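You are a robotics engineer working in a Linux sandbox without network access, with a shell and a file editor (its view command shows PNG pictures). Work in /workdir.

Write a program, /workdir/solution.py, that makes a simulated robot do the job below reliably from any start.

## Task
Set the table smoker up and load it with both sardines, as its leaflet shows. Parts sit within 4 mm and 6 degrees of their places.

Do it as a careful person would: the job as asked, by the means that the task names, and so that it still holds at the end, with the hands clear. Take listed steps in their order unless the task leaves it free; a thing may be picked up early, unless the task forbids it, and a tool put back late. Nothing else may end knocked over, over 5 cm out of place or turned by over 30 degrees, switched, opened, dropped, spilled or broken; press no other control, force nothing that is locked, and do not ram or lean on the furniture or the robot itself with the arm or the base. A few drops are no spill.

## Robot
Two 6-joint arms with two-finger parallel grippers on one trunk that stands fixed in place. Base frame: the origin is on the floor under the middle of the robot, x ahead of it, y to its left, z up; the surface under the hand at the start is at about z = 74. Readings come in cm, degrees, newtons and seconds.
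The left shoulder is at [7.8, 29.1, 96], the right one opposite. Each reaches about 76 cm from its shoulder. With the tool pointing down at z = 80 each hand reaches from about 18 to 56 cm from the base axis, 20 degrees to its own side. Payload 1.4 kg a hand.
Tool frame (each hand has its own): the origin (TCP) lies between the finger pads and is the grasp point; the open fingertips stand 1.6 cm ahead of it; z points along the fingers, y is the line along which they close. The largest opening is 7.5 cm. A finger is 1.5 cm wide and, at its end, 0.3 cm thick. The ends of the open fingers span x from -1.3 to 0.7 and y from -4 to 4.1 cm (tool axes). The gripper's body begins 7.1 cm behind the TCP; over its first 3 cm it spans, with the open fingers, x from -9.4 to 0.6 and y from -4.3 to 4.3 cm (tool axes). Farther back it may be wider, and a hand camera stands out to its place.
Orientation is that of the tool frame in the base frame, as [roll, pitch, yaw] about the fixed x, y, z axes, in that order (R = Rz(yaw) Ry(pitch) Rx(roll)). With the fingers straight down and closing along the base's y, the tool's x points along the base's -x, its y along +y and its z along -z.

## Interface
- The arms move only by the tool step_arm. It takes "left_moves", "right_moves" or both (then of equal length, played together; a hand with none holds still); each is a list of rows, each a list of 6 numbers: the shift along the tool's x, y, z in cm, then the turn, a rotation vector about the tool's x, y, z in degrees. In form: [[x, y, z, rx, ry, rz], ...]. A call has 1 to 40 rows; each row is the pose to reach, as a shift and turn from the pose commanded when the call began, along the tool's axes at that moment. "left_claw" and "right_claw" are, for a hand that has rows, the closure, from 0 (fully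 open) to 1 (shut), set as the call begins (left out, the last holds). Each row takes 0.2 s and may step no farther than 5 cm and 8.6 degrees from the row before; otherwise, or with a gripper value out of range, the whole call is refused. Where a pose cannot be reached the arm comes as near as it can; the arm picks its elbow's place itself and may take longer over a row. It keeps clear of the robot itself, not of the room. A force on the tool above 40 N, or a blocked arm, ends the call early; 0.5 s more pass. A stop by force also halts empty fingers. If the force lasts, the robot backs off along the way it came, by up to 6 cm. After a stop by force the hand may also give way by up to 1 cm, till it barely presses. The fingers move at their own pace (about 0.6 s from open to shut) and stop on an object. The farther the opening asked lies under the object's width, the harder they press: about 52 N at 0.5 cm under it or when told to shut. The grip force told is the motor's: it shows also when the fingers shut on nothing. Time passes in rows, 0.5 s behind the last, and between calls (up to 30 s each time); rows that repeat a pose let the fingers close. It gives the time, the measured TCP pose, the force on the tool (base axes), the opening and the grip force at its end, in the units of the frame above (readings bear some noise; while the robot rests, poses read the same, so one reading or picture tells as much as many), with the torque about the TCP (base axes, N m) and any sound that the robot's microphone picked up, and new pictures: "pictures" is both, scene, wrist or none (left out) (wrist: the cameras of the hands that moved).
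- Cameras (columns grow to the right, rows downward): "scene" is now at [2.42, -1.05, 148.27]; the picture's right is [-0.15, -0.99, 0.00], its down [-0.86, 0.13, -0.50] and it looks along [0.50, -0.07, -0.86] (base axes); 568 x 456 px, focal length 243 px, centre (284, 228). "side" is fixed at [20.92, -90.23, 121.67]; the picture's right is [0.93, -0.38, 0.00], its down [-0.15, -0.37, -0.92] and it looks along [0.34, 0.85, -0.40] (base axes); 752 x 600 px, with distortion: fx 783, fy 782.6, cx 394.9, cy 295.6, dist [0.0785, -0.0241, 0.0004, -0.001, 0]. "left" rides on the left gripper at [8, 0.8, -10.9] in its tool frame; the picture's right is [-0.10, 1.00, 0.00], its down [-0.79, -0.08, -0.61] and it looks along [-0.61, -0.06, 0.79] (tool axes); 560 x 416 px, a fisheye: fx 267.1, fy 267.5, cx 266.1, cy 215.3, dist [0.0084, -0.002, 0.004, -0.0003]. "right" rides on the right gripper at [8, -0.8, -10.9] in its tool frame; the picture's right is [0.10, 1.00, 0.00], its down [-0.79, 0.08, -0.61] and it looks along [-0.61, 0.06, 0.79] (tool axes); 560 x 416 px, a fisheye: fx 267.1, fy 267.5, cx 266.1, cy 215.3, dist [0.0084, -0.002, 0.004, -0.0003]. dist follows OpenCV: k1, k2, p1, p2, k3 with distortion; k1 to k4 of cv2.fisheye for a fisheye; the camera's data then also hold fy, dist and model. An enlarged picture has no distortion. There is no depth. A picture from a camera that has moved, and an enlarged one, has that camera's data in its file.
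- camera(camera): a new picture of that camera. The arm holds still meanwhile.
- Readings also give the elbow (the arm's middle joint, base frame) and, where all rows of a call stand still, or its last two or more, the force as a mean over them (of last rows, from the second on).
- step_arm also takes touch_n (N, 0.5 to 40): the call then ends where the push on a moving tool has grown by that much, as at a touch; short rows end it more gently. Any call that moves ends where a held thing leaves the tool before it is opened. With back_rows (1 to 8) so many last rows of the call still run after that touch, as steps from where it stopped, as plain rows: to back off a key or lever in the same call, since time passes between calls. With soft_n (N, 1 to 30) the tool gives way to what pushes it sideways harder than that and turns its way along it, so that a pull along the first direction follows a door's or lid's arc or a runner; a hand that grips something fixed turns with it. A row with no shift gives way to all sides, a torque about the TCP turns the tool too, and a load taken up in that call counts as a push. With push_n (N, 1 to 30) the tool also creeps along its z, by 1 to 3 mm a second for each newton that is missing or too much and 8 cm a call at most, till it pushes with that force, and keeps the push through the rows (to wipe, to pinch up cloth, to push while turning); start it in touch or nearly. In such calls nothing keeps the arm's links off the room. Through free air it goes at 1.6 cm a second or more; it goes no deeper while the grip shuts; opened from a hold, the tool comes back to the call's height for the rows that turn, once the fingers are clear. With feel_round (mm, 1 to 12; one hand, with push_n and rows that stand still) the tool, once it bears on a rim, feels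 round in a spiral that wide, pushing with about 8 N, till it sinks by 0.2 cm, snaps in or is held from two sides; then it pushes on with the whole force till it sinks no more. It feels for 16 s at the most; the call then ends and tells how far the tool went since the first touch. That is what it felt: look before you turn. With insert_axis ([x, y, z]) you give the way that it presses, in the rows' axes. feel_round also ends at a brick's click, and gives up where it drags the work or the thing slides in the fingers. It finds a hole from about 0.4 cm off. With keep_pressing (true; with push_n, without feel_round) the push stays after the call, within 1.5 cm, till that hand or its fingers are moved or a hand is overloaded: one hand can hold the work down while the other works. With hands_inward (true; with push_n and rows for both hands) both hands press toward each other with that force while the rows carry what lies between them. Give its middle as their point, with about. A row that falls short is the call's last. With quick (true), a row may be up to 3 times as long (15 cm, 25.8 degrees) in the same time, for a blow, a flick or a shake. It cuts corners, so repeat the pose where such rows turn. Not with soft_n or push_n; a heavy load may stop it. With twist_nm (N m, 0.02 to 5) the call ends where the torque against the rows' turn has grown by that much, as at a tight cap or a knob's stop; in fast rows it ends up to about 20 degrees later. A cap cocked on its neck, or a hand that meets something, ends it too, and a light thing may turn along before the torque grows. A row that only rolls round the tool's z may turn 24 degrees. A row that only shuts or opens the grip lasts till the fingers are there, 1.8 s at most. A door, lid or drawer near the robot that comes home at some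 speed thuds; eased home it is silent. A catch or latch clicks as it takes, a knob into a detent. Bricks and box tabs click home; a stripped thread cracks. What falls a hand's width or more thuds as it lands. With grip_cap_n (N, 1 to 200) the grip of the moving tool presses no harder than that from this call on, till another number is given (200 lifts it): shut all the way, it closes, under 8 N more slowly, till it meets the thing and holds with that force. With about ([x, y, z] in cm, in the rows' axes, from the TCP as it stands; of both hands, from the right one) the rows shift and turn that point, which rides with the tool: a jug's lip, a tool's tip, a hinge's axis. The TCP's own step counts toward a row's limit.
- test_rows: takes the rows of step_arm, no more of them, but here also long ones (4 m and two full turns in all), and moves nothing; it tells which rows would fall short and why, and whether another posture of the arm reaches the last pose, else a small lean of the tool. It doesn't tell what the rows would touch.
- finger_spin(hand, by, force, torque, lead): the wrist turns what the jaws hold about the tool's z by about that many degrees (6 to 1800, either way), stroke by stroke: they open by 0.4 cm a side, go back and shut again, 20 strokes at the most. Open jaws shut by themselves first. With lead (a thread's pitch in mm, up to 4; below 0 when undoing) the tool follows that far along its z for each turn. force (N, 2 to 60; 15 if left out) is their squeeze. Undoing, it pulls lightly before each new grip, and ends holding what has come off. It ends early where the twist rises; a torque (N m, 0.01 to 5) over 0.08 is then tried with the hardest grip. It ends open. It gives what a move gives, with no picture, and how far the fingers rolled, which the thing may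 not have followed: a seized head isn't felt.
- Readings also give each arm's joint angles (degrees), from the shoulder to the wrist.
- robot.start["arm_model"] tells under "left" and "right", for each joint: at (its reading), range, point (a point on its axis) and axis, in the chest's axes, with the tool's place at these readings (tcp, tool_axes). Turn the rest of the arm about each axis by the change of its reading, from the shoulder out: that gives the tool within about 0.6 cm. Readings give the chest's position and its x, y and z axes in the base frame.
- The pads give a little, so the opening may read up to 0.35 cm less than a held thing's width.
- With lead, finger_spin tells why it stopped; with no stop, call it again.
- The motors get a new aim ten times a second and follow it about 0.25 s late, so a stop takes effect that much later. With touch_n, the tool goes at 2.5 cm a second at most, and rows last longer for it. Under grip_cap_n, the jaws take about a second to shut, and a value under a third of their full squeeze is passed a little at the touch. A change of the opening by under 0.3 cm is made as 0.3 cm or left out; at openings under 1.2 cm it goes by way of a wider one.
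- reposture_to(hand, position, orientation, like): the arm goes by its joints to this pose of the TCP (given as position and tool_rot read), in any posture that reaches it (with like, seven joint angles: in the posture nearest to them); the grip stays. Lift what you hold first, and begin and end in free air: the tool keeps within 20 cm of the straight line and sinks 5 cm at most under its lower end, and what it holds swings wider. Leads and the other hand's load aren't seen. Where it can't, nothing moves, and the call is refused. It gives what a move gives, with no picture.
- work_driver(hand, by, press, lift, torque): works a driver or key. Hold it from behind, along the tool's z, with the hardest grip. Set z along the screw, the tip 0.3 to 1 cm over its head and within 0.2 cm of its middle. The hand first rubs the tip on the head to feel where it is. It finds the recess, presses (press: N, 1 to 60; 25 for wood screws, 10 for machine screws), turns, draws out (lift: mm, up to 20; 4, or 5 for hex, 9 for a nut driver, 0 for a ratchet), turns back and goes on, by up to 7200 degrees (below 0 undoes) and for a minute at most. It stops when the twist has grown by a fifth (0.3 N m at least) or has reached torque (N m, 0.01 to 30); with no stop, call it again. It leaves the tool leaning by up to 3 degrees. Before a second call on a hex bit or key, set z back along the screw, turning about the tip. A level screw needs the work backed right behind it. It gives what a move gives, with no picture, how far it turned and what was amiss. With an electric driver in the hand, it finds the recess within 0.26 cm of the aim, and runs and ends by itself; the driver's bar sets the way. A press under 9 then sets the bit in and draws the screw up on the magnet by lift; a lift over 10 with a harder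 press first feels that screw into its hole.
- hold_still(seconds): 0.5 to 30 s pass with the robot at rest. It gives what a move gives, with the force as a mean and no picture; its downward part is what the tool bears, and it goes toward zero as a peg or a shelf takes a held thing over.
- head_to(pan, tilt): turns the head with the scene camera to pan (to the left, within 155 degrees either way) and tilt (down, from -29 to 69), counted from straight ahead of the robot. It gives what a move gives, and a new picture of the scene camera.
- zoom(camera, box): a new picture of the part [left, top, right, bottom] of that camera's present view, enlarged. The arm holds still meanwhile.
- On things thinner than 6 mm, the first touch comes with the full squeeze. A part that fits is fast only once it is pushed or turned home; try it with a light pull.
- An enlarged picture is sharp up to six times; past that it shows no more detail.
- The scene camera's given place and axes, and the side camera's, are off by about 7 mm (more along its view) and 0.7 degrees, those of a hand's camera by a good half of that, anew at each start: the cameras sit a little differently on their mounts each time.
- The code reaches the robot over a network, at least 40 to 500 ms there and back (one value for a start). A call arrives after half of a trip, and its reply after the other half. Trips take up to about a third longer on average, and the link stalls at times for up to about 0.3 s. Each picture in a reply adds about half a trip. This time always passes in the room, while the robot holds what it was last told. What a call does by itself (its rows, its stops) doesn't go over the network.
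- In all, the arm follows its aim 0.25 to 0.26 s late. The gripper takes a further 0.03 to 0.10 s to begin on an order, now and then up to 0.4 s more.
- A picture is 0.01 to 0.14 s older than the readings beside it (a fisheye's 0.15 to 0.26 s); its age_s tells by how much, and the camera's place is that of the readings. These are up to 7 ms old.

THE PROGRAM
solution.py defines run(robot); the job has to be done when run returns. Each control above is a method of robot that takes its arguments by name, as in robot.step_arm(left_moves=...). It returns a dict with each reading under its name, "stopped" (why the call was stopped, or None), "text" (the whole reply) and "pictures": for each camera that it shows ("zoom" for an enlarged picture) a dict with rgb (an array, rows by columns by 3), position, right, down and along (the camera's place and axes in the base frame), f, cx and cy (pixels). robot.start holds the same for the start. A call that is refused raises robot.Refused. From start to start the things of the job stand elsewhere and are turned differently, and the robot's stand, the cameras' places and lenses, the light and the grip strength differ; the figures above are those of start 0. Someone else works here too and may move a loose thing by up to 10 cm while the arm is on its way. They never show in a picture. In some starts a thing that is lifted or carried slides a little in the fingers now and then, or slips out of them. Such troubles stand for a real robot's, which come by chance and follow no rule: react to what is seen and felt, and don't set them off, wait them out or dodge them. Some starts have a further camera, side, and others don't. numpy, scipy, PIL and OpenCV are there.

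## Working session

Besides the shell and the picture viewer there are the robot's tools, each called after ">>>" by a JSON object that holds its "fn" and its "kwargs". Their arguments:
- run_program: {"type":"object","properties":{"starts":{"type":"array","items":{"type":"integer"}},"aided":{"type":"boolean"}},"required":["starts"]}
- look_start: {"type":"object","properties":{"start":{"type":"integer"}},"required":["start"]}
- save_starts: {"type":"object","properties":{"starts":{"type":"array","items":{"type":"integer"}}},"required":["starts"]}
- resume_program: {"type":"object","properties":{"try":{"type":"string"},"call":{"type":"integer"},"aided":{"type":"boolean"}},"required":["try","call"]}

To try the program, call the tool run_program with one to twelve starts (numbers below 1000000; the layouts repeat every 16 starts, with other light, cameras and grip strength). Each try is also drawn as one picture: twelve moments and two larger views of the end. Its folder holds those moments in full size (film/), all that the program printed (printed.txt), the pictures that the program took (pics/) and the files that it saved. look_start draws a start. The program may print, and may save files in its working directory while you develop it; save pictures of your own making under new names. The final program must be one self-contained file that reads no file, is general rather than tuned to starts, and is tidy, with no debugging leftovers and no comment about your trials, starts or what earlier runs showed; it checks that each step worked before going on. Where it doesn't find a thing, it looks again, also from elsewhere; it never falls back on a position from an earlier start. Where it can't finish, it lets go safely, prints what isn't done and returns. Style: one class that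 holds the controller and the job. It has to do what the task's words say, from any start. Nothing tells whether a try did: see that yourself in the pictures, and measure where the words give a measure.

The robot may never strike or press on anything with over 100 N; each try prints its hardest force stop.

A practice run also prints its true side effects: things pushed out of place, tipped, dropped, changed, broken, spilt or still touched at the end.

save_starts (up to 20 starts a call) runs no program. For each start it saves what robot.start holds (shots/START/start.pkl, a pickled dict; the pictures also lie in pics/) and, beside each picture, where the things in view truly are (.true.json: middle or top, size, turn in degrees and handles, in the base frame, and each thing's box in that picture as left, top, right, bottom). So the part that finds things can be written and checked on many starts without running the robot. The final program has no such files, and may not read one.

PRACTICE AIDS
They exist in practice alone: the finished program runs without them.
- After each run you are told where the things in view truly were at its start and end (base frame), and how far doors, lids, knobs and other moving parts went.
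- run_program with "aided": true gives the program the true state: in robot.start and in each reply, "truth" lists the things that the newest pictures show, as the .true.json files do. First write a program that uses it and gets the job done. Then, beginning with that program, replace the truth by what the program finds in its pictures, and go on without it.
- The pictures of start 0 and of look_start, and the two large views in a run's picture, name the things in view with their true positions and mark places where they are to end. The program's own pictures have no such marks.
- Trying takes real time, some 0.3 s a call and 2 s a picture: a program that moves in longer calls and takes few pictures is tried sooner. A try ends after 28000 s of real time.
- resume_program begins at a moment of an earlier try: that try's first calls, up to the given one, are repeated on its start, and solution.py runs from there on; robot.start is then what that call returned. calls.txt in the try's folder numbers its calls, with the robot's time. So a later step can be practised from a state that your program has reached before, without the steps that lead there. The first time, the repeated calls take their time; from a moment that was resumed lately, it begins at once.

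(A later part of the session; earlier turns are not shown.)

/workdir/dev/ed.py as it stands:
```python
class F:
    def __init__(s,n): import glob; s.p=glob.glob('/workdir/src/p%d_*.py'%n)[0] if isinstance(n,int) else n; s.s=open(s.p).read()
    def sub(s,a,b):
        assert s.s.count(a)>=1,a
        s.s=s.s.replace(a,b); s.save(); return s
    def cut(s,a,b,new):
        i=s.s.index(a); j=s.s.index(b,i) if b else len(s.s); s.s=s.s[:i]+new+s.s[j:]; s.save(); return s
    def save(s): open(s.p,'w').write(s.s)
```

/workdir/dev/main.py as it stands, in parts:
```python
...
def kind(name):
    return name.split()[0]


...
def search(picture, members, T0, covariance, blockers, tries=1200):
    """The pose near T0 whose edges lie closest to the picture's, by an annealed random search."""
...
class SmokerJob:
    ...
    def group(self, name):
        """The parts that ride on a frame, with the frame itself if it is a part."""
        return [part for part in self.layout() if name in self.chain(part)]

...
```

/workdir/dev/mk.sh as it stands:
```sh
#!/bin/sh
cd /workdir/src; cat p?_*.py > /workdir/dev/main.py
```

```bash
cd /workdir; cat src/p3_vision.py; cat dev/tracer.py; cat dev/rel.py; cat dev/tr.sh
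```

```text
# ---------------------------------------------------------------- pictures

DIRECTIONS = 12
Match = namedtuple('Match', 'pose share score count information pull')


def camera_pose(picture):
    u, _, v = np.linalg.svd(np.array([picture['right'], picture['down'], picture['along']], float).T)
    return pose(picture['position'], u @ v)


def project(picture, points):
    """Pixels of points given in the camera's frame."""
    if picture.get('model') == 'fisheye':
        r = np.hypot(points[..., 0], points[..., 1]) + 1e-9
        a = np.arctan2(r, points[..., 2])
        scale = a * np.polyval(np.r_[np.array(picture['dist'])[::-1], 1], a * a) / r
    else:
        scale = 1 / np.maximum(points[..., 2], 1e-3)
    focal = np.array([picture['f'], picture.get('fy', picture['f'])])
    return points[..., :2] * scale[..., None] * focal + [picture['cx'] - .5, picture['cy'] - .5]


def in_view(picture, points):
    pixels = project(picture, points)
    inside = ((pixels > 2) & (pixels < np.array(picture['rgb'].shape[1::-1]) - 3)).all(-1)
    return inside & (points[..., 2] > np.maximum(.56 * np.linalg.norm(points, axis=-1), 1))


def with_edges(picture, cover=(), fish=None):
    """The picture with its gradient tensor and, for each direction, the distance to the nearest edge in quarter pixels.
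    Edges are left out within the hull of cover, points in the camera's frame. For a fish at that distance, thin bright
    lines such as wires are left out too, and the blue-green of its back counts for more."""
    light = np.log(picture['rgb'].astype(np.float32) + 30)
    if fish:
        wire = cv2.getStructuringElement(cv2.MORPH_ELLIPSE, (int(.45 * picture['f'] / fish) // 2 * 2 + 1,) * 2)
        light = np.dstack([cv2.morphologyEx(light.mean(2), cv2.MORPH_OPEN, wire),
                           4 * cv2.GaussianBlur(light[..., 1:].mean(2) - light[..., 0], (0, 0), 1.2)])
    light = cv2.GaussianBlur(light, (0, 0), .9)
    gx, gy = cv2.Scharr(light, -1, 1, 0) / 32, cv2.Scharr(light, -1, 0, 1) / 32
    xx, xy, yy = (gx * gx).mean(2), (gx * gy).mean(2), (gy * gy).mean(2)
    angle, strength = .5 * np.arctan2(2 * xy, xx - yy), np.sqrt(np.hypot(2 * xy, xx - yy))
    noise = max(.008, 3 * float(np.percentile(strength, 35)))
    if len(cover):
        mask = np.ones_like(strength)
        cv2.fillConvexPoly(mask, cv2.convexHull(np.clip(project(picture, cover), -2000, 2000).astype(np.int32)), 0)
        mask = cv2.erode(mask, np.ones((9, 9)))
        xx, xy, yy, strength = xx * mask, xy * mask, yy * mask, strength * mask
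    x, y = np.meshgrid(*(np.arange(n, dtype=np.float32) for n in strength.shape[::-1]))
    ridge = strength > noise
    for side in (-1, 1):
        ridge &= strength >= cv2.remap(strength, x + side * np.cos(angle), y + side * np.sin(angle), cv2.INTER_LINEAR)
    nearest = []
    for k in range(DIRECTIONS):
        on = ridge & (np.cos(2 * (angle - k * np.pi / DIRECTIONS)) > np.cos(2.2 * np.pi / DIRECTIONS))
        on &= cv2.boxFilter(on.astype(np.uint8), -1, (5, 5), normalize=False) >= 4
        nearest.append(np.minimum(4 * cv2.distanceTransform((~on).astype(np.uint8), cv2.DIST_L2, 3), 255))
    return dict(picture, cover=cover, tensor=np.dstack([xx, xy, yy]), noise=noise, nearest=np.array(nearest, np.uint8))


def seen_edges(picture, members, T, blockers, count):
    """Edge points of members, (shape, pose in a frame that is at T from the camera), which neither they nor
    blockers, (shape, pose from the camera, margin), hide; with their directions and edge numbers."""
    found = []
    blockers = list(blockers) + [(shape, T @ M, -.02) for shape, M in members]
    for index, (shape, M) in enumerate(members):
        points, ways, numbers = outline(shape, inv(T @ M)[:3, 3], .15 if shape.body else .3)
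        found.append((apply(M, points), ways @ M[:3, :3].T, np.where(numbers < 0, -1, numbers + 1000 * index)))
    points, ways, numbers = (np.concatenate(column) for column in zip(*found))
    keep = np.flatnonzero(in_view(picture, apply(T, points)))
    for shape, B, margin in blockers:
        keep = keep[~hidden(shape, apply(inv(B) @ T, points[keep]), inv(B)[:3, 3], margin)]
    keep = keep[np.linspace(0, len(keep) - 1, min(count, len(keep))).astype(int)]
    return points[keep], ways[keep], numbers[keep]


def linearised(picture, T, points, ways):
    """Pixels of edge points, the edges' normals there, and how the pixels move with a nudge of T."""
    placed = apply(T, points)
    pixels = project(picture, placed)
    slope = np.stack([project(picture, placed + step) - pixels for step in np.eye(3) * 1e-3], -1) * 1e3
    along = (slope @ (ways @ T[:3, :3].T)[..., None])[..., 0]
    along /= np.linalg.norm(along, axis=1)[:, None] + 1e-9
    return pixels, np.c_[-along[:, 1], along[:, 0]], np.concatenate([slope, np.cross((placed - T[:3, 3])[:, None], slope)], -1)


def direction_bins(normals):
    return np.round(np.arctan2(normals[:, 1], normals[:, 0]) / np.pi * DIRECTIONS).astype(int) % DIRECTIONS


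def signs(numbers):
    return np.where(numbers < 0, -1, 1)


def search(picture, members, T0, covariance, blockers, tries=1200):
    """The pose near T0 whose edges lie closest to the picture's, by an annealed random search."""
    random = np.random.default_rng(0)
    root = np.linalg.cholesky(covariance + 1e-10 * np.eye(6))
    height, width = picture['rgb'].shape[:2]
    best, pool, blur = np.zeros(6), None, None
    while True:
        T = nudge(T0, root @ best)
        points, ways, numbers = seen_edges(picture, members, T, blockers, 200)
        if len(points) < 12:
            return T
        pixels, normals, slope = linearised(picture, T, points, ways)
        slope = slope @ root
        across = np.einsum('ni,nij->nj', normals, slope)
        stiffness = across.T @ across / len(points)
        if pool is None:
            if np.trace(stiffness) < .7:
                return T
            blur = float(np.clip(np.sqrt(np.trace(stiffness)) / 3, 1.5, 9))
            pool = np.vstack([best, 1.3 * random.standard_normal((2 * tries, 6))])
        else:
            steps = random.standard_normal((tries, 6)) @ np.linalg.cholesky(np.linalg.inv(2 * np.eye(6) + stiffness / blur ** 2)).T
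            pool = np.vstack([pool, pool[(random.random(tries) ** 2 * len(pool)).astype(int)] + steps * random.uniform(.3, 1.2, (tries, 1))])
        x, y = (np.clip(pixels[:, i] + (pool - best) @ slope[:, i].T + .5, 0, size - 1).astype(int) for i, size in enumerate((width, height)))
        gain = 1 / (1 + (np.arange(256) / 4 / blur) ** 2)
        score = gain[picture['nearest'].ravel()[(direction_bins(normals) * height + y) * width + x]] @ signs(numbers) / len(points)
        pool = pool[np.argsort(.004 * (pool ** 2).sum(1) - score)[:60]]
        best = pool[0]
        if blur < 1.1:
            return nudge(T0, root @ best)
        blur *= .72


def edge_offsets(picture, pixels, normals, reach):
    """How far along its normal each point is from an edge of the picture (99 for none), and that edge's weight."""
    steps = np.arange(-reach - .5, reach + .6, .5)
    places = (pixels[:, None] + steps[:, None] * normals[:, None]).astype(np.float32)
    xx, xy, yy = np.moveaxis(cv2.remap(picture['tensor'], places[..., 0], places[..., 1], cv2.INTER_LINEAR), -1, 0)
    nx, ny = normals[:, :1], normals[:, 1:]
    across = xx * nx * nx + 2 * xy * nx * ny + yy * ny * ny
    profile = cv2.GaussianBlur(np.sqrt(np.maximum(across - 4 * (xx + yy - across), 0)).astype(np.float32), (5, 1), .9)
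    before, here, after = profile[:, :-2], profile[:, 1:-1], profile[:, 2:]
    peak = (here >= before) & (here > after) & (here > .8 * picture['noise'])
    offset = steps[1:-1] + .25 * (before - after) / np.minimum(before - 2 * here + after, -1e-9)
    weight = here / (here + 2 * picture['noise'])
    chosen = np.arange(len(pixels)), np.where(peak, weight / (1 + (2 * offset / reach) ** 2), 0).argmax(1)
    return np.where(peak[chosen], offset[chosen], 99.), weight[chosen] * peak[chosen]


def match(picture, members, T0, covariance, blockers=()):
    """Fits members, expected at T0 from the camera, to the picture's edges. Gives the pose, the share of their edge
    points that met an edge, a finer score, and the evidence on the nudge from T0 as an information matrix and vector."""
    T = search(picture, members, T0, covariance, blockers)
    prior = np.linalg.inv(covariance + 1e-10 * np.eye(6))
    for turn_number, reach in enumerate((3, 3, 2.5, 2.5, 2, 2)):
        if turn_number % 3 == 0:
            points, ways, numbers = seen_edges(picture, members, T, blockers, 600)
        if len(points) < 12:
            return Match(T0, 0., 0., 0, np.zeros((6, 6)), np.zeros(6))
        pixels, normals, slope = linearised(picture, T, points, ways)
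        across = np.einsum('ni,nij->nj', normals, slope)
        offset, weight = edge_offsets(picture, pixels, normals, reach)
        variance = .3 ** 2 + (.03 * np.linalg.norm(across[:, :3], axis=1)) ** 2
        _, edge, size = np.unique(numbers, return_inverse=True, return_counts=True)
        weighted = across.T * weight * (numbers >= 0) / variance / (1 + offset ** 2 / (4 * variance)) ** 2 / (2 + size[edge] / 4)
        information, pull = weighted @ across, weighted @ (offset + across @ between(T0, T))
        T = nudge(T0, np.linalg.solve(information + prior, pull))
    met = np.abs(offset[numbers >= 0]) < 1.5
    return Match(T, met.sum() / max(len(met), 1), np.mean(signs(numbers) / (1 + offset ** 2)), len(met), information, pull)


def tempered(found, floor):
    """A match's evidence, made no surer than the covariance floor allows."""
    softening = np.linalg.inv(np.eye(6) + found.information @ floor)
    return softening @ found.information, softening @ found.pull


def from_above(picture, camera, region):
    """The picture as its camera would take it looking straight down, cut to a region (x0, x1, y0, y1) of the table."""
    x0, x1, y0, y1 = region
    above, scale = pose(camera[:3, 3], np.diag([1., -1, -1])), 9
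    view = dict(f=scale * (camera[2, 3] - TABLE), cx=scale * (camera[0, 3] - x0), cy=scale * (y1 - camera[1, 3]))
    x, y = np.meshgrid(np.arange(x0, x1, 1 / scale) + .5 / scale, np.arange(y1, y0, -1 / scale) - .5 / scale)
    pixels = project(picture, apply(inv(camera), np.dstack([x, y, np.full_like(x, TABLE)]))).astype(np.float32)
    rgb = cv2.remap(picture['rgb'], pixels[..., 0], pixels[..., 1], cv2.INTER_LINEAR, borderMode=cv2.BORDER_REFLECT)
    return with_edges(dict(view, rgb=rgb)), above


def candidates(view, above, region, what, members, level, count):
    """The likeliest places for a part, with what it bears, lying flat at that level, in a view from above."""
    step = .4 if what in ROUND or what == 'sardine' else .8
    xs, ys = np.arange(region[0], region[1], step), np.arange(region[2], region[3], step)
    yaws = [0] if what in ROUND else range(0, 360 if what == 'sardine' else 180, 5)
    gain = (1 / (1 + (np.arange(256) / 4 / (5 * step)) ** 2)).astype(np.float32)
    gains = gain[np.pad(view['nearest'], ((0, 0), (1, 1), (1, 1)), constant_values=255)]
    scores = np.zeros((len(yaws), len(ys), len(xs)), np.float32)
    for score, yaw in zip(scores, yaws):
        T = inv(above) @ flat(xs.mean(), ys.mean(), level, yaw)
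        points, ways, numbers = seen_edges(view, members, T, (), 100)
        pixels, normals, slope = linearised(view, T, points, ways)
        for (u, v), k, scale, sign in zip(pixels + 1.5, direction_bins(normals), slope[:, 0, 0], signs(numbers)):
            rows = np.clip(v - scale * (ys - ys.mean()), 0, gains.shape[1] - 1).astype(int)
            columns = np.clip(u + scale * (xs - xs.mean()), 0, gains.shape[2] - 1).astype(int)
            score += int(sign) * gains[k][rows][:, columns]
    places = []
    for _ in range(count):
        k, j, i = np.unravel_index(scores.argmax(), scores.shape)
        places.append(flat(xs[i], ys[j], level, yaws[k]))
        alike = np.abs((np.array(yaws) - yaws[k] + 180) % 360 - 180) < 100
        scores[np.ix_(alike | (what != 'sardine'), np.abs(ys - ys[j]) < 2.5, np.abs(xs - xs[i]) < 2.5)] = 0
    return places
"""development wrapper: logs what main.SmokerJob does into trace.txt and a tape for replay"""
import main, pickle, time, traceback, os, builtins
from main import *
np.set_printoptions(linewidth=220,suppress=True)
NAME={'smoker stand':'stand','spirit burner':'burner','smoke pan':'pan','wood chip cup':'cup','drip plate':'plate','wire rack':'rack','smoker lid':'lid','sardine tray':'tray','sardine':'sardine'}
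MID={'stand':3.7,'burner':1.8,'pan':3.9,'cup':1,'plate':1.7,'rack':1.5,'sardine':.8,'lid':1.9,'tray':.45}
def f(a,n=2): return '['+' '.join('%.*f'%(n,v) for v in np.ravel(a)).replace('0.','.') +']' if n==2 and np.abs(a).max()<9.9 else '['+' '.join('%.*f'%(n,v) for v in np.ravel(a))+']'
def six(d): return f(d[:3])+f(np.degrees(d[3:]),1)
def lean(g): return -round(np.degrees(np.arcsin(g.pose[2,0])))
def centre(s,n): return apply(s.world(n),[0,0,MID[kind(n)]])
def true_of(s,truth,n):
    c=[t for t in truth or () if NAME.get(t['name'])==kind(n)]
    if not c: return None
    t=min(c,key=lambda t:np.linalg.norm(t['centre']-centre(s,n)))
    return t if kind(n)!='sardine' or np.linalg.norm(t['centre']-centre(s,n))<4 else None
def rel_error(s,truth,a,b):
    """error of a's place relative to b, in b's axes, and of the relative yaw; true relative place"""
    A,B=true_of(s,truth,a),true_of(s,truth,b)
    if not A or not B: return None
    tr=flat(yaw=-B['yaw'])[:3,:3]@(np.array(A['centre'])-B['centre']); e=flat(yaw=-heading(s.world(b)))[:3,:3]@(centre(s,a)-centre(s,b))
    if abs((B['yaw']-heading(s.world(b))+180)%360-180)>90: tr=tr*[-1,-1,1]
    y=((heading(s.world(a))-heading(s.world(b)))-(A['yaw']-B['yaw'])+90)%180-90
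    return np.r_[e-tr,y*(kind(a) not in ROUND)],np.r_[tr[:2],tr[2]+MID[kind(b)]-MID[kind(a)]-SEATS[kind(a)].height,((A['yaw']-B['yaw']+90)%180-90)*(kind(a) not in ROUND),A.get('tilt',0)]
class Traced(SmokerJob):
    def __init__(s,robot):
        s.out=open('trace.txt','w'); s.n=0; s.t0=time.time(); s.clock=0; s.moves=[]; s.events=[]; s.truth=None; s.tape=[]; s.jumps=[]; s.inobs=False; s.trims=0; s.depth=0
        main.print=lambda *a:(s.log('TROUBLE',' '.join(map(str,a))[:90]),s.events.append((round(s.clock),' '.join(map(str,a)).replace('hand was stopped: stopped in row','').replace('the ','')[:46])))
        super().__init__(robot)
    def log(s,*a): builtins.print(*a,file=s.out,flush=True)
    def taped(s,op,*a,fn=None):
        if not s.depth: s.tape.append((op,a,dict(unsure=set(s.unsure),lost=set(s.lost),given_scene=s.given.get('scene'),known=set(s.local),done=list(s.done))))
        s.depth+=1
        try: return fn()
        finally: s.depth-=1
    def note(s,r):
        s.clock=r.get('clock',s.clock); s.reply=r; s.truth=r.get('truth',s.truth)
        odd={k:v for k,v in r.items() if 'reach' in k or 'sound' in k or 'heard' in k or 'micro' in k}
        if odd: s.log('  !!',odd)
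        return s.taped('note',{k:v for k,v in r.items() if k not in('pictures','text','truth','arm_model')},fn=lambda:SmokerJob.note(s,r))
    def put(s,name,parent,T,c):
        old=s.relative(parent,name)[0] if name in s.local and name in PARTS and not (parent and name in s.chain(parent)) else None
        s.taped('put',name,parent,T,c,old,fn=lambda:SmokerJob.put(s,name,parent,T,c))
    def lay_flat(s,*a): s.taped('lay_flat',*a,fn=lambda:SmokerJob.lay_flat(s,*a))
    def doubt(s,name,c):
        if s.inobs and np.any(c): s.jumps.append(name)
        s.taped('doubt',name,c,fn=lambda:SmokerJob.doubt(s,name,c))
    def look(s,hand,*focus):
        r=s.robot.camera(camera=hand); s.truth=r.get('truth',s.truth)
        return s.observe(hand+' camera',r['pictures'][hand],focus)
    def enlarge(s,points):
        z=s.robot.zoom
        class R:
            def zoom(_,**k):
                r=z(**k); s.truth=r.get('truth',s.truth); return r
        keep,s.robot=s.robot,R()
        try: return super().enlarge(points)
        finally: s.robot=keep
    def observe(s,camera,picture,focus):
        s.n+=1; before={n:s.world(n) for n in s.local}; s.jumps=[]; s.inobs=True
        state=pickle.dumps({k:getattr(s,k) for k in('parent','local','given','covariance','opening','unsure','done','lost')})
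        sh=s.taped('observe',camera,s.n,focus,s.truth,fn=lambda:SmokerJob.observe(s,camera,picture,focus)); s.inobs=False
        os.makedirs('obs',exist_ok=True)
        pickle.dump(dict(camera=camera,picture={k:(v if k!='rgb' else cv2.imencode('.png',v)[1]) for k,v in picture.items()},focus=focus,state=state,after={n:inv(s.world(camera))@s.world(n) for n in s.local},opening=dict(s.opening)),open('obs/%03d.pkl'%s.n,'wb'))
        h=camera.split()[0]
        txt=' '.join('%s%s%s%.0f'%(n[:3]+n[-1]*(' ' in n),'J'*(n in s.jumps),'*' if n in focus else ' ',100*v*LEAST_SHARE[kind(n)]) for n,v in sh.items() if n in focus or v<.6)
        mv=' '.join(six(between(inv(before[camera])@before[n],inv(s.world(camera))@s.world(n))) for n in focus[:1] if n in s.local)
        e=rel_error(s,s.truth,*focus[:2]) if len(focus)>=2 and h=='scene' else None
        s.log('   #%d %s %s %s'%(s.n,h[0],txt+' handJ*'*any(x in s.jumps for x in HANDS),mv),'err'+f(e[0][:3])+'%.1f'%e[0][3] if e else '')
        return sh
    def drive(s,hand,route):
        q0=joints(hand,s.given[hand])[:6]
        super().drive(hand,route)
        q1=joints(hand,s.given[hand])[:6]; e=between(forward(hand,route[-1]),s.given[hand])
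        s.moves.append(dict(hand=hand,q0=q0,route=np.array(route),q1=q1,aim=joints(hand,s.command[hand])[:6],free=not getattr(s,'low',0),load=[n for n in PARTS if n in s.local and s.parent[n]==hand],sag=s.sag(hand,q1),F=s.reply.get(hand+'_wrist_force'),lag=s.lag[hand].copy()))
        s.log('     drive' if len(route)==3 else '  move',hand[0],len(route),'dq',f(route[-1]-q0,1),'qerr',f(q1-route[-1],1),'err',f(e[:3]),'F',f(s.reply[hand+'_wrist_force'],0))
    def state(s,frame,points,goal):
        m=s.miss(frame,points,goal); return '%s side %.2f z%s'%(f(m.mean(0)[:2]),np.linalg.norm(m[:,:2],axis=1).max(),f([-m[:,2].max(),-m[:,2].min()]))
    def trim(s,frame,points,goal,w):
        s.trims+=1; r=super().trim(frame,points,goal,w); s.log('      ->',s.state(frame,points,goal),'' if r else 'stall'); return r
    def steer(s,frame,points,goal,watch,a):
        t=s.trims; super().steer(frame,points,goal,watch,a); s.log(' steer',frame,s.trims-t,s.state(frame,points,goal()))
    def lower(s,frame,points,above,level,a):
        t=s.trims; s.low=1
        try: h=super().lower(frame,points,above,level,a)
        finally: s.low=0
        s.log(' lower',frame,'%.1f'%level,s.trims-t,s.state(frame,points,above(level)),'F',f(s.reply[s.holder(frame)+'_wrist_force'],0)); return h
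    def relax(s,hand,lag):
        super().relax(hand,lag); s.log(' relax',hand)
    def grip(s,hand,opening,*a):
        super().grip(hand,opening,*a); s.log('  grip',hand,'%.1f'%opening,'->',s.opening[hand],s.reply[hand+'_grip_force'])
    def pick(s,name,hand,grasp):
        s.log('PICK',name,hand,'lean',lean(grasp),f(grasp.centre,1),'side %.0f'%heading(s.world(name)@grasp.pose),'t=%.0f'%s.clock)
        return super().pick(name,hand,grasp)
    def seat(s,place,far):
        goal=s.world(SEATS[kind(s.hold.name)].support)@place
        s.log('SEAT',s.hold.name,'far' if far else 'NEAR',f(goal[:3,3],1),'strain %.1f'%strain(s.hold.hand,goal@inv(s.local[s.hold.name])))
        if not far: s.events.append((round(s.clock),'reseat '+s.hold.name))
        return super().seat(place,far)
    def put_down(s,goal):
        s.log('PUT',s.hold.name,f(goal[:3,3],1),'%.0f'%heading(goal)); s.events.append((round(s.clock),'put '+s.hold.name))
        return super().put_down(goal)
    def drop(s):
        z=s.world(s.hold.name)[2,3]; super().drop(); s.log('DROP',s.hold.name,'from %.1f'%z,f(s.world(s.hold.name)[:3,3],1))
    def arrange(s):
        a=s.world('stand'); r=super().arrange()
        if r: s.log('ARRANGED',f(a[:2,3],1),'%.0f'%heading(a),'->',f(s.world('stand')[:2,3],1),'%.0f'%heading(s.world('stand')))
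        return r
    def take_stock(s):
        super().take_stock()
        bad=[]
        for n in PARTS:
            t=true_of(s,s.truth,n)
            if t and np.linalg.norm((centre(s,n)-t['centre'])[:2])>2.5: bad.append(n)
        if bad: s.log('WRONG',bad)
    def seated(s,name):
        r=super().seated(name); e=rel_error(s,s.truth,name,SEATS[kind(name)].support)
        if (name in s.done)!=r or (not r and s.offset(name)[0]<3): s.log('SEATED' if r else 'UNSEATED',name,f(s.offset(name)),'true '+f(e[1],1)+' err'+f(e[0]) if e else '')
        return r
    def find(s):
        names=[n for n in PARTS if n in s.lost]
        try: super().find()
        finally: s.log('FOUND',' '.join('%s%s%.0f'%(n[:3],f(s.world(n)[:2,3],0),heading(s.world(n))) for n in names if n not in s.lost),'missing',s.lost or '')
def run(robot):
    j=Traced(robot)
    try: j.run()
    except Exception:
        j.log(traceback.format_exc()); print(traceback.format_exc()[-400:])
    j.log('END')
    pickle.dump(j.moves,open('moves.pkl','wb')); pickle.dump((j.tape,{h:j.given[h+' camera'] for h in HANDS}),open('tape.pkl','wb'))
    print('done',len(j.done),'looks',j.n,'real %.0f'%(time.time()-j.t0),j.events)
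import sys,glob,pickle
from main import *
from tracer import NAME,MID
np.set_printoptions(precision=2,suppress=True,linewidth=200)
# true offset from the seat (world axes; x away from the robot) at the last picture in hand and the first after release
out={}
for r in sorted(sum((glob.glob('/workdir/runs/%s*'%a) for a in sys.argv[1:]),[])):
    tape=pickle.load(open(r+'/tape.pkl','rb'))[0]; last=None; pend=None
    def true(tr,name,near=None):
        c=[t for t in tr if NAME.get(t['name'])==kind(name)]; s=[t for t in tr if NAME.get(t['name'])==SEATS[kind(name)].support]
        if not c or not s: return None
        s=s[0]; D=[np.array(t['centre'])-s['centre']+[0,0,MID[SEATS[kind(name)].support]-MID[kind(name)]-SEATS[kind(name)].height] for t in c]
        return sorted(D,key=lambda d:np.linalg.norm(d-near) if near is not None else -d[2]*(abs(d[2])<3)+99*(abs(d[2])>=3))[0],s['yaw']
    for op,a,st in tape:
        if op=='observe':
            if pend and a[3] and a[0]=='scene':
                name,b,n=pend; t=true(a[3],name,b[0])
                if t: out.setdefault(kind(name),[]).append((r.split('start')[1],b[0],t[0],t[1])); pend=None
            if a[0]=='scene' and a[3]: last=(a[3],a[1])
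        if op=='put' and a[0] in STEPS and a[1] in('pan','stand') and last:
            pos=(a[2])[:3,3]; cands=[t for t in last[0] if NAME.get(t['name'])==kind(a[0])]
            b=true(last[0],a[0])
            if kind(a[0])=='sardine' and b:
                s=[t for t in last[0] if NAME.get(t['name'])=='pan'][0]
                d=pickle.load(open(r+'/obs/%03d.pkl'%last[1],'rb')); j=pickle.loads(d['state']); 
                w=(j['given']['scene']@j['local']['scene']); v=(w@d['after'][a[0]])[:3,3]-(w@d['after']['pan'])[:3,3]-[0,0,4.45]; b=true(last[0],a[0],v)
            if b: pend=(a[0],b,last[1])
for k,v in out.items():
    B=np.array([x[1] for x in v]); A=np.array([x[2] for x in v]); ok=np.abs(A[:,2])<.3
    if k=='sardine':
        u=np.array([flat(yaw=x[3])[:3,1] for x in v]); u*=np.sign((u*A).sum(1))[:,None]
        print(k,'outward before',(B*u).sum(1)[ok],'\n after',(A*u).sum(1)[ok],'\n z',B[ok,2]); continue
    print(k,ok.sum(),'before',B[ok].mean(0),B[ok].std(0),'after',A[ok].mean(0),A[ok].std(0),'shift',(A-B)[ok].mean(0),(A-B)[ok].std(0))
#!/bin/sh
# tr.sh run level [from-pattern] [lines]; level 0: steps, 1: +steer/lower, 2: +looks/moves, 3: all
case $2 in 0) F='^[A-Z]\|^  !!';; 1) F='^[^ ]\|^ [^ ]\|^  !!\|J\*';; 2) F='^ \{0,3\}[^ ]';; *) F='.';; esac
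awk -v p="${3:-FOUND}" 'index($0,p){f=1} f' $(ls -d /workdir/runs/$1* | head -1)/trace.txt | grep "$F" | cut -c1-170 | head -${4:-90}
```

```bash
cd /workdir; cp -r src src_bak6; cd dev; cat gate.py; export OMP_NUM_THREADS=1; python gate.py 017 018; grep -h "SEATED plate" ../runs/01[78]*/trace.txt
```

```text
import sys,glob,re,numpy as np
# error of the last scene look before the first lower of each far seat
out={}
for r in sorted(sum((glob.glob('/workdir/runs/%s*'%a) for a in sys.argv[1:]),[])):
    name=None
    for l in open(r+'/trace.txt'):
        m=re.match(r'SEAT (\w+)( \d)? far',l)
        if m: name,e=m.group(1),None
        if name and ' s ' in l and 'err[' in l: e=[float(v) for v in re.search(r'err\[(.*)\]',l).group(1).split()]
        if name and l.startswith(' lower'):
            if e: out.setdefault(name,[]).append((r.split('start')[1],e))
            name=None
for n,v in out.items():
    E=np.array([e for _,e in v]); print(n,'rms',np.sqrt((E**2).mean(0)).round(2),'meanz %.2f'%E[:,2].mean(),' '.join('%s:%s'%(s,e) for s,e in v if max(map(abs,e[:2]))>.15 or abs(e[2])>.25))
burner rms [0.07 0.1  0.07] meanz -0.05 11:[0.05, -0.2, -0.06]
pan rms [0.13 0.11 0.22] meanz 0.09 11:[0.16, -0.04, 0.11] 12:[0.02, 0.11, 0.33] 14:[-0.03, 0.08, 0.35] 4:[-0.05, -0.3, -0.06] 26:[-0.45, 0.06, -0.58] 4:[-0.03, 0.05, 0.27]
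cup rms [0.11 0.15 0.13] meanz -0.03 12:[0.03, -0.16, -0.08] 13:[0.15, -0.2, -0.02] 14:[0.03, -0.19, -0.07] 15:[-0.26, 0.01, 0.01] 11:[-0.16, 0.02, -0.11] 17:[-0.03, -0.23, -0.18] 18:[0.08, 0.11, 0.27] 18:[0.04, -0.25, -0.13] 24:[0.06, -0.2, -0.13] 5:[0.12, -0.26, -0.18]
plate rms [0.1  0.08 0.17] meanz 0.11 11:[0.1, -0.03, 0.29] 26:[-0.25, 0.1, 0.38]
rack rms [0.09 0.08 0.23] meanz 0.21 10:[-0.03, 0.03, 0.31] 11:[0.23, -0.02, 0.33] 12:[0.05, 0.07, 0.27] 15:[0.02, 0.0, 0.27] 5:[-0.07, 0.05, 0.28] 11:[0.08, -0.08, 0.36] 17:[0.02, -0.18, 0.08] 26:[-0.19, 0.05, 0.17] 5:[0.06, 0.06, 0.27]
sardine rms [0.07 0.07 0.13] meanz 0.09 17:[-0.0, 0.05, 0.28] 19:[-0.19, -0.1, 0.16]
lid rms [0.06 0.05 0.1 ] meanz -0.04 
SEATED plate [.08 .03 .10 .05] true [-0.0 -0.1 0.0 0.0 0.0] err[-.02 .00 .03 -.05]
SEATED plate [.02 .03 .11 .11] true [-0.1 0.0 0.0 0.0 0.0] err[.07 -.01 .03 .11]
SEATED plate [.04 .03 .14 .09] true [-0.1 -0.2 0.0 0.0 0.0] err[.11 .17 .03 .09]
SEATED plate [.12 .03 .12 .14] true [0.2 -0.1 0.0 0.0 0.0] err[-.06 .09 .03 -.14]
SEATED plate [.08 .02 .09 .30] true [-0.0 -0.0 0.0 0.0 0.0] err[-.02 .06 -.02 .30]
SEATED plate [.21 .00 .07 .03] true [-0.2 -0.1 0.0 0.0 0.0] err[-.03 .09 -.00 -.03]
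SEATED plate [.07 .03 .11 .13] true [-0.0 -0.2 0.0 0.0 0.0] err[.01 .16 .03 -.13]
SEATED plate [.03 .00 .03 .03] true [0.0 -0.1 0.0 0.0 0.0] err[-.05 .06 -.00 .03]
SEATED plate [.15 .03 .09 .14] true [-0.2 -0.1 0.0 0.0 0.0] err[.08 -.00 .03 .14]
SEATED plate [.04 .02 .10 .14] true [-0.1 -0.2 0.0 0.0 0.0] err[.04 .17 .02 -.14]
SEATED plate [.17 .00 .17 .10] true [0.1 -0.2 0.0 0.0 0.0] err[.02 .09 -.00 -.10]
UNSEATED plate [.32 .01 .10 .17] true [0.3 -0.2 0.0 0.0 0.0] err[.00 .08 .01 -.17]
SEATED plate [.10 .00 .11 .24] true [-0.1 -0.0 0.0 0.0 0.0] err[.01 .02 -.00 .24]
UNSEATED plate [.33 .01 .12 .32] true [0.3 -0.2 0.0 1.0 0.0] err[.02 .10 .02 -.68]
SEATED plate [.10 .00 .11 .20] true [0.0 -0.2 0.0 0.0 0.0] err[-.06 .10 -.00 .20]
SEATED plate [.13 .01 .14 .06] true [0.3 0.1 0.0 1.0 0.0] err[-.19 .01 .01 -1.06]
SEATED plate [.04 .03 .12 .18] true [0.0 -0.1 0.0 1.0 0.0] err[.02 .10 .03 -.82]
SEATED plate [.19 .00 .05 .12] true [0.2 -0.1 0.0 0.0 0.0] err[.02 .09 -.00 .12]
```

```bash
cd /workdir/dev; cat bias.py | head -40; for k in burner pan cup rack sardine lid; do grep -h "^SEATED $k" ../runs/01[78]*/trace.txt | python -c "
import sys,re,numpy as np
E=[];T=[]
for l in sys.stdin:
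    m=re.search(r'true \[(.*?)\] err\[(.*?)\]',l)
    if m: T.append([float(v) for v in m.group(1).split()]);E.append([float(v) for v in m.group(2).split()])
E=np.array(E);T=np.array(T)
print('$k',len(E),'err mean',E.mean(0).round(2),'sd',E.std(0).round(2),'true mean',T.mean(0).round(2)[:2],'max',np.hypot(T[:,0],T[:,1]).max().round(2))"; done; grep -h "^SEAT plate" ../runs/01[78]*/trace.txt | head -20;  grep -h "^FOUND sta" ../runs/01[78]*/trace.txt | cut -c1-30
```

```text
import sys,glob,re,pickle
from main import *
from ov import load
np.set_printoptions(precision=2,suppress=True,linewidth=200)
def cases(name):
    out=[]
    for r in sorted(glob.glob('/workdir/runs/01[47]*')):
        L=open(r+'/trace.txt').read().split('\n')
        k=[i for i,l in enumerate(L) if l.startswith('SEATED '+name)]
        if not k: continue
        n=[int(l.split()[0][1:]) for l in L[k[0]-5:k[0]] if l.startswith('   #')][-1]
        d=load(r.split('/')[-1],n); d['pic']=with_edges(d['picture']); out.append(d)
    return out
def free(d,name,shape=None):
    A=d['after']; bl=[(SHAPES[kind(o)],A[o],.08) for o in A if o in PARTS and o!=name]
    T=A[name]
    for _ in range(2): m=match(d['pic'],[(shape or SHAPES[kind(name)],EYE)],T,spread((.08,.08,.5),.3),bl); T=m.pose
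    return m
def dz(d,name,shapes={}):
    s=SEATS[name].support; a,b=free(d,name,shapes.get(name)),free(d,s,shapes.get(s)); return (inv(b.pose)@a.pose)[2,3]-SEATS[name].height,a.share,b.share
if __name__=='__main__':
    for name in ('burner','pan','cup','plate','rack','lid'):
        R=np.array([dz(d,name) for d in cases(name)]); print(name,'mean %.2f sd %.2f'%(R[:,0].mean(),R[:,0].std()),R[:,0],R[:,1:].mean(0))
burner 16 err mean [ 0.01 -0.01 -0.    0.  ] sd [0.04 0.03 0.01 0.  ] true mean [-0.01  0.05] max 0.14
pan 16 err mean [ 0.01 -0.04  0.01  0.19] sd [0.06 0.06 0.01 0.26] true mean [-0.04 -0.06] max 0.22
cup 16 err mean [-0.02  0.06 -0.    0.  ] sd [0.06 0.05 0.01 0.  ] true mean [ 0.05 -0.01] max 0.22
rack 15 err mean [ 0.03  0.05  0.07 -0.06] sd [0.06 0.05 0.02 0.42] true mean [ 0.01 -0.04] max 0.22
sardine 25 err mean [-0.04  0.02  0.06  0.06] sd [0.04 0.08 0.02 0.34] true mean [ 0.   -0.16] max 2.9
lid 12 err mean [ 0.02 -0.   -0.05 -0.09] sd [0.04 0.03 0.01 0.31] true mean [-0.06 -0.03] max 0.2
SEAT plate far [51.9 -14.0 80.6] strain 0.0
SEAT plate far [56.4 -13.0 80.7] strain 0.0
SEAT plate far [49.6 -9.5 80.7] strain 0.0
SEAT plate far [47.8 -4.5 80.7] strain 0.0
SEAT plate far [50.1 -6.2 80.6] strain 0.0
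SEAT plate far [44.5 -6.4 80.7] strain 0.0
SEAT plate far [48.1 -5.9 80.6] strain 0.0
SEAT plate far [44.1 -5.1 80.6] strain 0.0
SEAT plate far [55.3 -13.3 80.6] strain 0.0
SEAT plate far [43.8 -1.3 80.7] strain 0.0
SEAT plate far [43.2 -6.0 80.7] strain 0.0
SEAT plate far [46.6 5.2 80.7] strain 0.0
SEAT plate NEAR [46.7 5.2 80.6] strain 0.0
SEAT plate far [44.9 1.4 80.6] strain 0.0
SEAT plate NEAR [44.9 1.5 80.6] strain 0.0
SEAT plate far [53.5 -16.6 80.6] strain 0.0
SEAT plate far [48.5 -6.0 80.6] strain 0.0
SEAT plate far [44.1 -5.0 80.6] strain 0.0
FOUND sta[60 -7]90 pan[59 18]1
FOUND sta[64 -1]92 pan[56 24]8
FOUND sta[55 -6]81 pan[53 23]1
FOUND sta[51 4]81 pan[51 29]94
FOUND sta[52 -6]96 pan[55 18]1
FOUND sta[54 1]0 pan[52 24]88 
FOUND sta[55 3]-1 pan[56 25]91
FOUND sta[52 6]98 pan[48 30]93
FOUND sta[64 -1]92 pan[56 24]8
FOUND sta[50 4]96 pan[46 27]91
FOUND sta[50 -6]116 pan[46 23]
FOUND sta[46 5]85 pan[51 31]82
FOUND sta[51 3]86 pan[53 26]87
FOUND sta[59 -6]90 pan[59 19]1
FOUND sta[55 3]-1 pan[56 25]91
FOUND sta[52 6]98 pan[48 30]93
```

```bash
cd /workdir/dev; python - <<'E'
from ed import F
F(5).sub("self.opening[hand] + 1.1), 7.5))","self.opening[hand] + .6), 7.5))")
F(5).sub("""        sideways = .45 if name in self.done else min(.26 + .04 * self.placings[name], .39)
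""","""        sideways = min(.2 + .04 * self.placings[name], .39)
        if name in self.done:
            sideways = sideways + .07 if kind(name) == 'sardine' else .45
""")
E
sh mk.sh; sh tr.sh 018_start24 2 "PICK cup" 45
```

```text
PICK cup right lean 30 [0.0 0.0 1.4] side -150 t=245
  move r 27 dq [35.5 34.1 -11.6 -52.2 5.8 7.0] qerr [0.1 0.0 0.1 0.3 0.3 -0.1] err [-.24 .06 -.11] F [-0 0 2]
  grip right 6.4 -> 6.39 0.0
   #64 r cup*60 [1.01 -.57 -.56][2.1 -2.6 3.3] 
  move r 5 dq [0.9 3.1 -3.4 1.8 -1.2 5.0] qerr [-0.0 0.2 -0.4 0.2 -0.5 -0.1] err [.17 -.13 .01] F [-7 -3 -0]
   #65 r cup*57 [-.05 .04 -.08][-0.5 -0.0 0.1] 
   #66 r cup*59 [.11 -.00 .02][0.2 -0.1 -0.0] 
 steer right 1 [-.05 .08] side 0.11 z[.15 .18]
 lower right 0.1 5 [-.04 -.13] side 0.15 z[4.41 4.46] F [-8 -5 7]
   #67 r cup*64 [-.12 .09 .02][-0.1 -0.2 -0.1] 
 steer right 1 [.10 -.19] side 0.23 z[.03 .07]
 lower right 0.1 5 [.09 -.03] side 0.12 z[4.36 4.42] F [-10 -6 8]
   #68 r cup*59 [-.00 .03 -.06][-0.7 0.2 0.2] 
 steer right 2 [-.14 -.15] side 0.23 z[.05 .10]
 lower right 0.1 8 [.03 .01] side 0.06 z[4.30 4.41] F [-6 -4 9]
TROUBLE the fingers do not get round the cup
  move r 28 dq [-35.4 -38.4 15.1 50.7 -4.4 -6.6] qerr [-0.2 -0.5 0.0 -0.1 -0.1 -0.2] err [-.03 -.12 .18] F [5 -0 0]
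   #69 s   
   #70 s   
   #71 s sar1*81 [-.00 -.00 -.00][0.0 0.0 0.0] 
PICK cup right lean 30 [0.0 0.0 1.4] side -75 t=306
  move r 29 dq [31.4 50.9 -44.2 -7.1 28.7 -70.4] qerr [-0.1 0.1 -0.2 -0.1 -0.2 0.0] err [.15 -.08 -.03] F [0 -1 2]
  grip right 6.4 -> 6.39 0.0
   #72 r cup*51 [-.58 .06 .09][-1.0 0.4 0.6] 
  move r 7 dq [-0.3 5.2 -1.8 -2.2 1.1 -0.5] qerr [0.0 -0.5 0.8 -0.3 -0.3 0.2] err [-.12 -.13 .02] F [-10 -1 1]
   #73 r cup*58 [-.08 -.09 -.20][0.2 -0.2 0.3] 
   #74 r cup*54 [.07 -.04 -.04][0.4 -0.0 0.4] 
 steer right 2 [-.07 -.05] side 0.10 z[.18 .20]
 lower right 0.1 6 [.04 -.04] side 0.07 z[.03 .08] F [-6 -1 1]
   #75 r cup*58 [-.01 .16 .24][-0.4 0.4 -0.2] 
  grip right 0.0 -> 4.4 15.7
  move r 9 dq [-0.0 -2.8 -2.7 5.6 0.0 -0.0] qerr [-0.0 0.5 -0.7 0.5 0.0 -0.0] err [-.01 -.03 -.13] F [-1 0 -3]
   #76 r cup*70 [.02 .08 .15][-0.1 0.1 0.1] 
SEAT cup far [44.9 1.4 80.6] strain 0.0
  move r 49 dq [26.7 -21.2 7.8 -9.6 -46.2 133.3] qerr [-0.1 -0.2 0.6 -0.4 0.4 -0.1] err [-.07 .01 -.12] F [-7 -7 -3]
   #77 r cupJ*72 pan*76 [.03 -.65 .24][0.5 -0.2 0.4] 
   #78 s pan*80 sta*79 [-.02 -.08 .13][0.6 0.1 -0.4] err[.05 -.13 -.05]0.0
  move r 4 dq [1.5 3.4 -4.3 3.0 -2.3 1.1] qerr [0.0 0.2 -0.5 0.3 -0.2 0.1] err [.06 .01 .04] F [-6 -8 -3]
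   #79 r cup*79 pan*72 [-.01 -.01 .06][-0.1 -0.1 0.0] 
   #80 s pan*78 sta*81 [-.02 .01 -.01][0.1 0.0 -0.0] err[.12 -.14 -.11]0.0
   #81 r cup*82 pan*75 sta*71 [-.00 -.00 .02][-0.0 -0.0 0.0] 
   #82 s pan*78 sta*81 [-.02 .00 .00][0.1 0.0 -0.0] err[.06 -.20 -.13]0.0
 steer cup 1 [.02 -.04] side 0.04 z[.25 .29]
 lower cup 6.4 6 [.21 .24] side 0.32 z[-.41 -.25] F [-3 -4 -1]
   #83 r cup*68 pan*72 sta*77 [.00 -.02 .00][0.1 -0.0 0.0] 
```

```bash
cd /workdir/dev; sh tr.sh 018_start18 2 "PICK cup" 75 | cut -c1-140
```

```text
PICK cup right lean 10 [0.0 0.0 1.4] side -90 t=279
  move r 26 dq [57.7 10.1 18.4 -33.3 9.5 -32.4] qerr [0.0 0.6 0.3 0.8 1.1 -0.3] err [-.72 -.21 -.35] F [-0 -1 3]
  grip right 6.4 -> 6.4 0.1
   #69 r cup*64 [-.15 .68 1.37][-2.6 -2.1 -2.3] 
  move r 9 dq [2.0 4.6 7.9 -18.5 -1.3 2.4] qerr [0.5 -0.2 0.1 0.3 0.4 0.6] err [-.40 .15 .06] F [1 -0 2]
   #70 r cup*56 [-.02 .08 -.08][0.2 -0.1 0.1] 
   #71 r cup*64 [-.03 .02 .05][-0.2 -0.1 -0.1] 
 steer right 2 [.01 -.04] side 0.05 z[-.10 -.07]
 lower right 0.1 3 [-.01 -.00] side 0.02 z[.01 .05] F [1 -0 3]
   #72 r cup*65 [-.01 -.04 -.02][0.2 0.2 0.0] 
  grip right 0.0 -> 4.4 12.8
  move r 9 dq [0.0 -6.3 -2.3 8.6 -0.0 0.0] qerr [-0.2 -2.0 -0.2 -0.3 0.1 -0.1] err [.67 .49 .97] F [-0 0 -4]
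   #73 r cup*74 [.00 .07 .18][-0.5 -0.0 -0.0] 
SEAT cup far [43.3 -6.0 80.6] strain 0.0
  move r 28 dq [-8.7 26.9 -71.9 48.9 0.3 -4.7] qerr [-0.3 1.1 -0.9 0.3 -0.1 -0.8] err [.35 -.11 -.43] F [-8 -5 -4]
   #74 r cupJ*65 pan*69 sta*94 [-.00 .15 -.23][-2.8 -0.2 0.1] 
   #75 s pan*85 sta*94 [.00 .00 -.00][0.0 0.0 0.0] err[.01 .06 .29]0.0
  move r 5 dq [0.7 1.2 1.5 -1.3 -2.2 1.1] qerr [-0.4 -0.4 1.2 -0.7 0.3 -0.2] err [-.03 -.28 -.21] F [-0 -2 2]
   #76 r cup*63 pan*71 sta*98 [.00 -.00 .02][-0.1 0.0 0.1] 
   #77 s pan*86 sta*89 [-.00 .00 -.00][0.0 0.0 -0.0] err[.04 .01 .41]0.0
   #78 r cup*61 pan*71 sta*97 [.00 -.01 .00][-0.0 0.0 0.0] 
   #79 s pan*85 sta*89 [-.00 .00 -.00][0.0 0.0 -0.0] err[.08 .11 .27]0.0
 steer cup 2 [.02 .11] side 0.11 z[-.14 -.11]
 lower cup 6.4 4 [.04 .12] side 0.13 z[-.04 .10] F [-4 -2 -0]
   #80 r cup*70 pan*77 sta*82 [-.00 -.00 .01][0.0 0.0 0.1] 
   #81 s pan*83 sta*89 [-.00 -.00 -.00][0.0 0.0 -0.0] err[.10 .08 .29]0.0
 lower cup 1.3 11 [.18 .05] side 0.20 z[-.49 -.02] F [-6 -4 0]
   #82 r cup*68 pan*87 [.01 -.06 .03][0.5 0.0 0.0] 
   #83 s pla 30 pan*86 sta*88 [-.00 -.00 -.00][0.0 0.0 0.0] err[.05 .07 -.09]0.0
   #84 r cupJ*72 pan*87 [.00 -.07 .13][2.4 0.2 0.2] 
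   #85 s pla 40 pan*85 sta*89 [-.00 -.00 -.00][0.0 0.0 0.0] err[.06 .12 -.25]0.0
 steer cup 2 [-.07 -.07] side 0.12 z[-.55 .07]
 lower cup 0.0 2 [.00 -.05] side 0.07 z[-.27 .40] F [-3 -4 2]
   #86 r cup*72 pan*83 [.01 .01 .02][-0.2 0.0 -0.0] 
   #87 s pla 16 pan*84 sta*89 [-.00 -.00 -.00][0.0 0.0 0.0] err[.12 .12 -.30]0.0
  move r 7 dq [0.0 -0.7 -2.4 3.1 -0.0 -0.0] qerr [-0.0 0.2 0.5 -0.1 0.0 0.0] err [-.18 -.16 -.32] F [1 0 -4]
   #88 r cup*69 pan*89 [-.00 -.00 .01][0.0 -0.0 0.0] 
   #89 s pla 31 pan*85 sta*89 [-.00 -.00 -.00][0.0 0.0 0.0] err[.12 .07 -.25]0.0
   #90 r cup*68 pan*84 [.00 -.01 .02][0.0 0.0 -0.0] 
   #91 s pla 30 pan*86 sta*91 [.00 -.00 -.00][0.0 0.0 0.0] err[.15 .02 -.26]0.0
   #92 r cup*73 pan*84 [-.00 .00 .00][0.0 0.0 -0.0] 
   #93 s pla 27 pan*85 sta*91 [.00 -.00 -.00][0.0 0.0 0.0] err[.10 .07 -.29]0.0
 steer cup 8 [-.02 .01] side 0.05 z[-.43 .28]
 lower cup 0.0 4 [-.03 -.04] side 0.08 z[-.27 .48] F [-2 -3 0]
   #94 r cup*68 pan*78 [.00 .01 -.00][-0.1 -0.0 0.0] 
   #95 s pla 7 pan*86 sta*89 [.00 -.00 -.00][0.0 0.0 0.0] err[.07 .05 -.25]0.0
  move r 7 dq [0.0 -0.7 -2.6 3.3 -0.0 0.0] qerr [0.0 0.3 -0.5 0.6 0.0 0.0] err [-.11 -.04 -.04] F [1 -0 -2]
   #96 r cup*71 pan*84 [-.00 -.01 .00][0.0 0.0 -0.1] 
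   #97 s pla 7 pan*84 sta*88 [-.00 -.00 -.00][0.0 0.0 0.0] err[.13 .13 -.31]0.0
   #98 r cup*72 pan*83 [-.00 -.00 .01][-0.0 0.0 -0.1] 
   #99 s pla 6 pan*85 sta*88 [-.00 -.00 -.00][0.0 0.0 0.0] err[.08 .08 -.30]0.0
 steer cup 7 [.02 .04] side 0.08 z[-.29 .51]
 lower cup 0.0 5 [-.03 -.09] side 0.13 z[.22 1.06] F [-0 -1 4]
   #100 r cup*67 pan*84 [-.00 .00 .00][-0.0 0.0 -0.1] 
   #101 s pla 0 pan*85 sta*90 [.08 -.06 -.06][-0.0 0.3 -0.1] err[.06 -.01 -.21]0.0
  move r 5 dq [0.0 -0.3 -1.7 2.0 -0.0 0.0] qerr [-0.1 0.0 0.1 -0.1 -0.4 0.1] err [.08 -.14 -.07] F [-1 -0 -4]
   #102 r cup*70 pan*84 [-.00 .00 .01][0.0 0.0 -0.1] 
   #103 s pla 6 pan*85 sta*88 [.04 -.03 -.03][-0.0 0.1 -0.0] err[-.00 .05 -.20]0.0
   #104 r cup*63 pan*80 [-.00 .00 .02][-0.1 0.0 -0.1] 
   #105 s pla 0 pan*85 sta*89 [.04 -.04 -.04][-0.1 0.2 -0.0] err[.03 -.02 -.19]0.0
   #106 r cup*68 sar2 34 pan*80 [-.00 .01 .01][-0.2 0.0 -0.1] 
   #107 s pla 0 pan*85 sta*89 [.02 -.02 -.02][-0.0 0.1 0.0] err[.02 -.00 -.08]0.0
 steer cup 14 [-.04 -.06] side 0.12 z[-.31 .60]
 lower cup 0.0 3 [-.09 -.14] side 0.21 z[1.09 2.00] F [-1 -0 4]
   #108 r cup*68 pan*78 [-.00 .01 .02][-0.1 0.0 -0.1] 
   #109 s pla 0 pan*83 sta*90 [.02 -.01 -.01][0.0 -0.0 -0.0] err[.02 -.00 -.15]0.0
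 relax right
   #110 r cup*65 sar2 34 pan*80 [-.00 .01 .01][-0.1 0.0 -0.1] 
   #111 s pla 0 pan*83 sta*91 [.01 -.01 -.01][-0.0 0.0 0.0] err[.01 .02 -.03]0.0
 steer cup 3 [.30 .04] side 0.35 z[-.36 .56]
 lower cup 0.0 5 [.18 .10] side 0.25 z[1.01 1.91] F [-9 -6 4]
   #112 r cup*67 sar2 37 pan*77 [-.00 .01 .00][-0.1 0.0 -0.1] 
   #113 s pla 0 pan*82 sta*91 [.01 -.00 -.01][0.0 -0.0 0.0] err[-.05 -.08 -.15]0.0
 relax right
   #114 r cup*67 sar2 36 pan*79 [-.00 .01 .00][-0.1 0.0 -0.0] 
```

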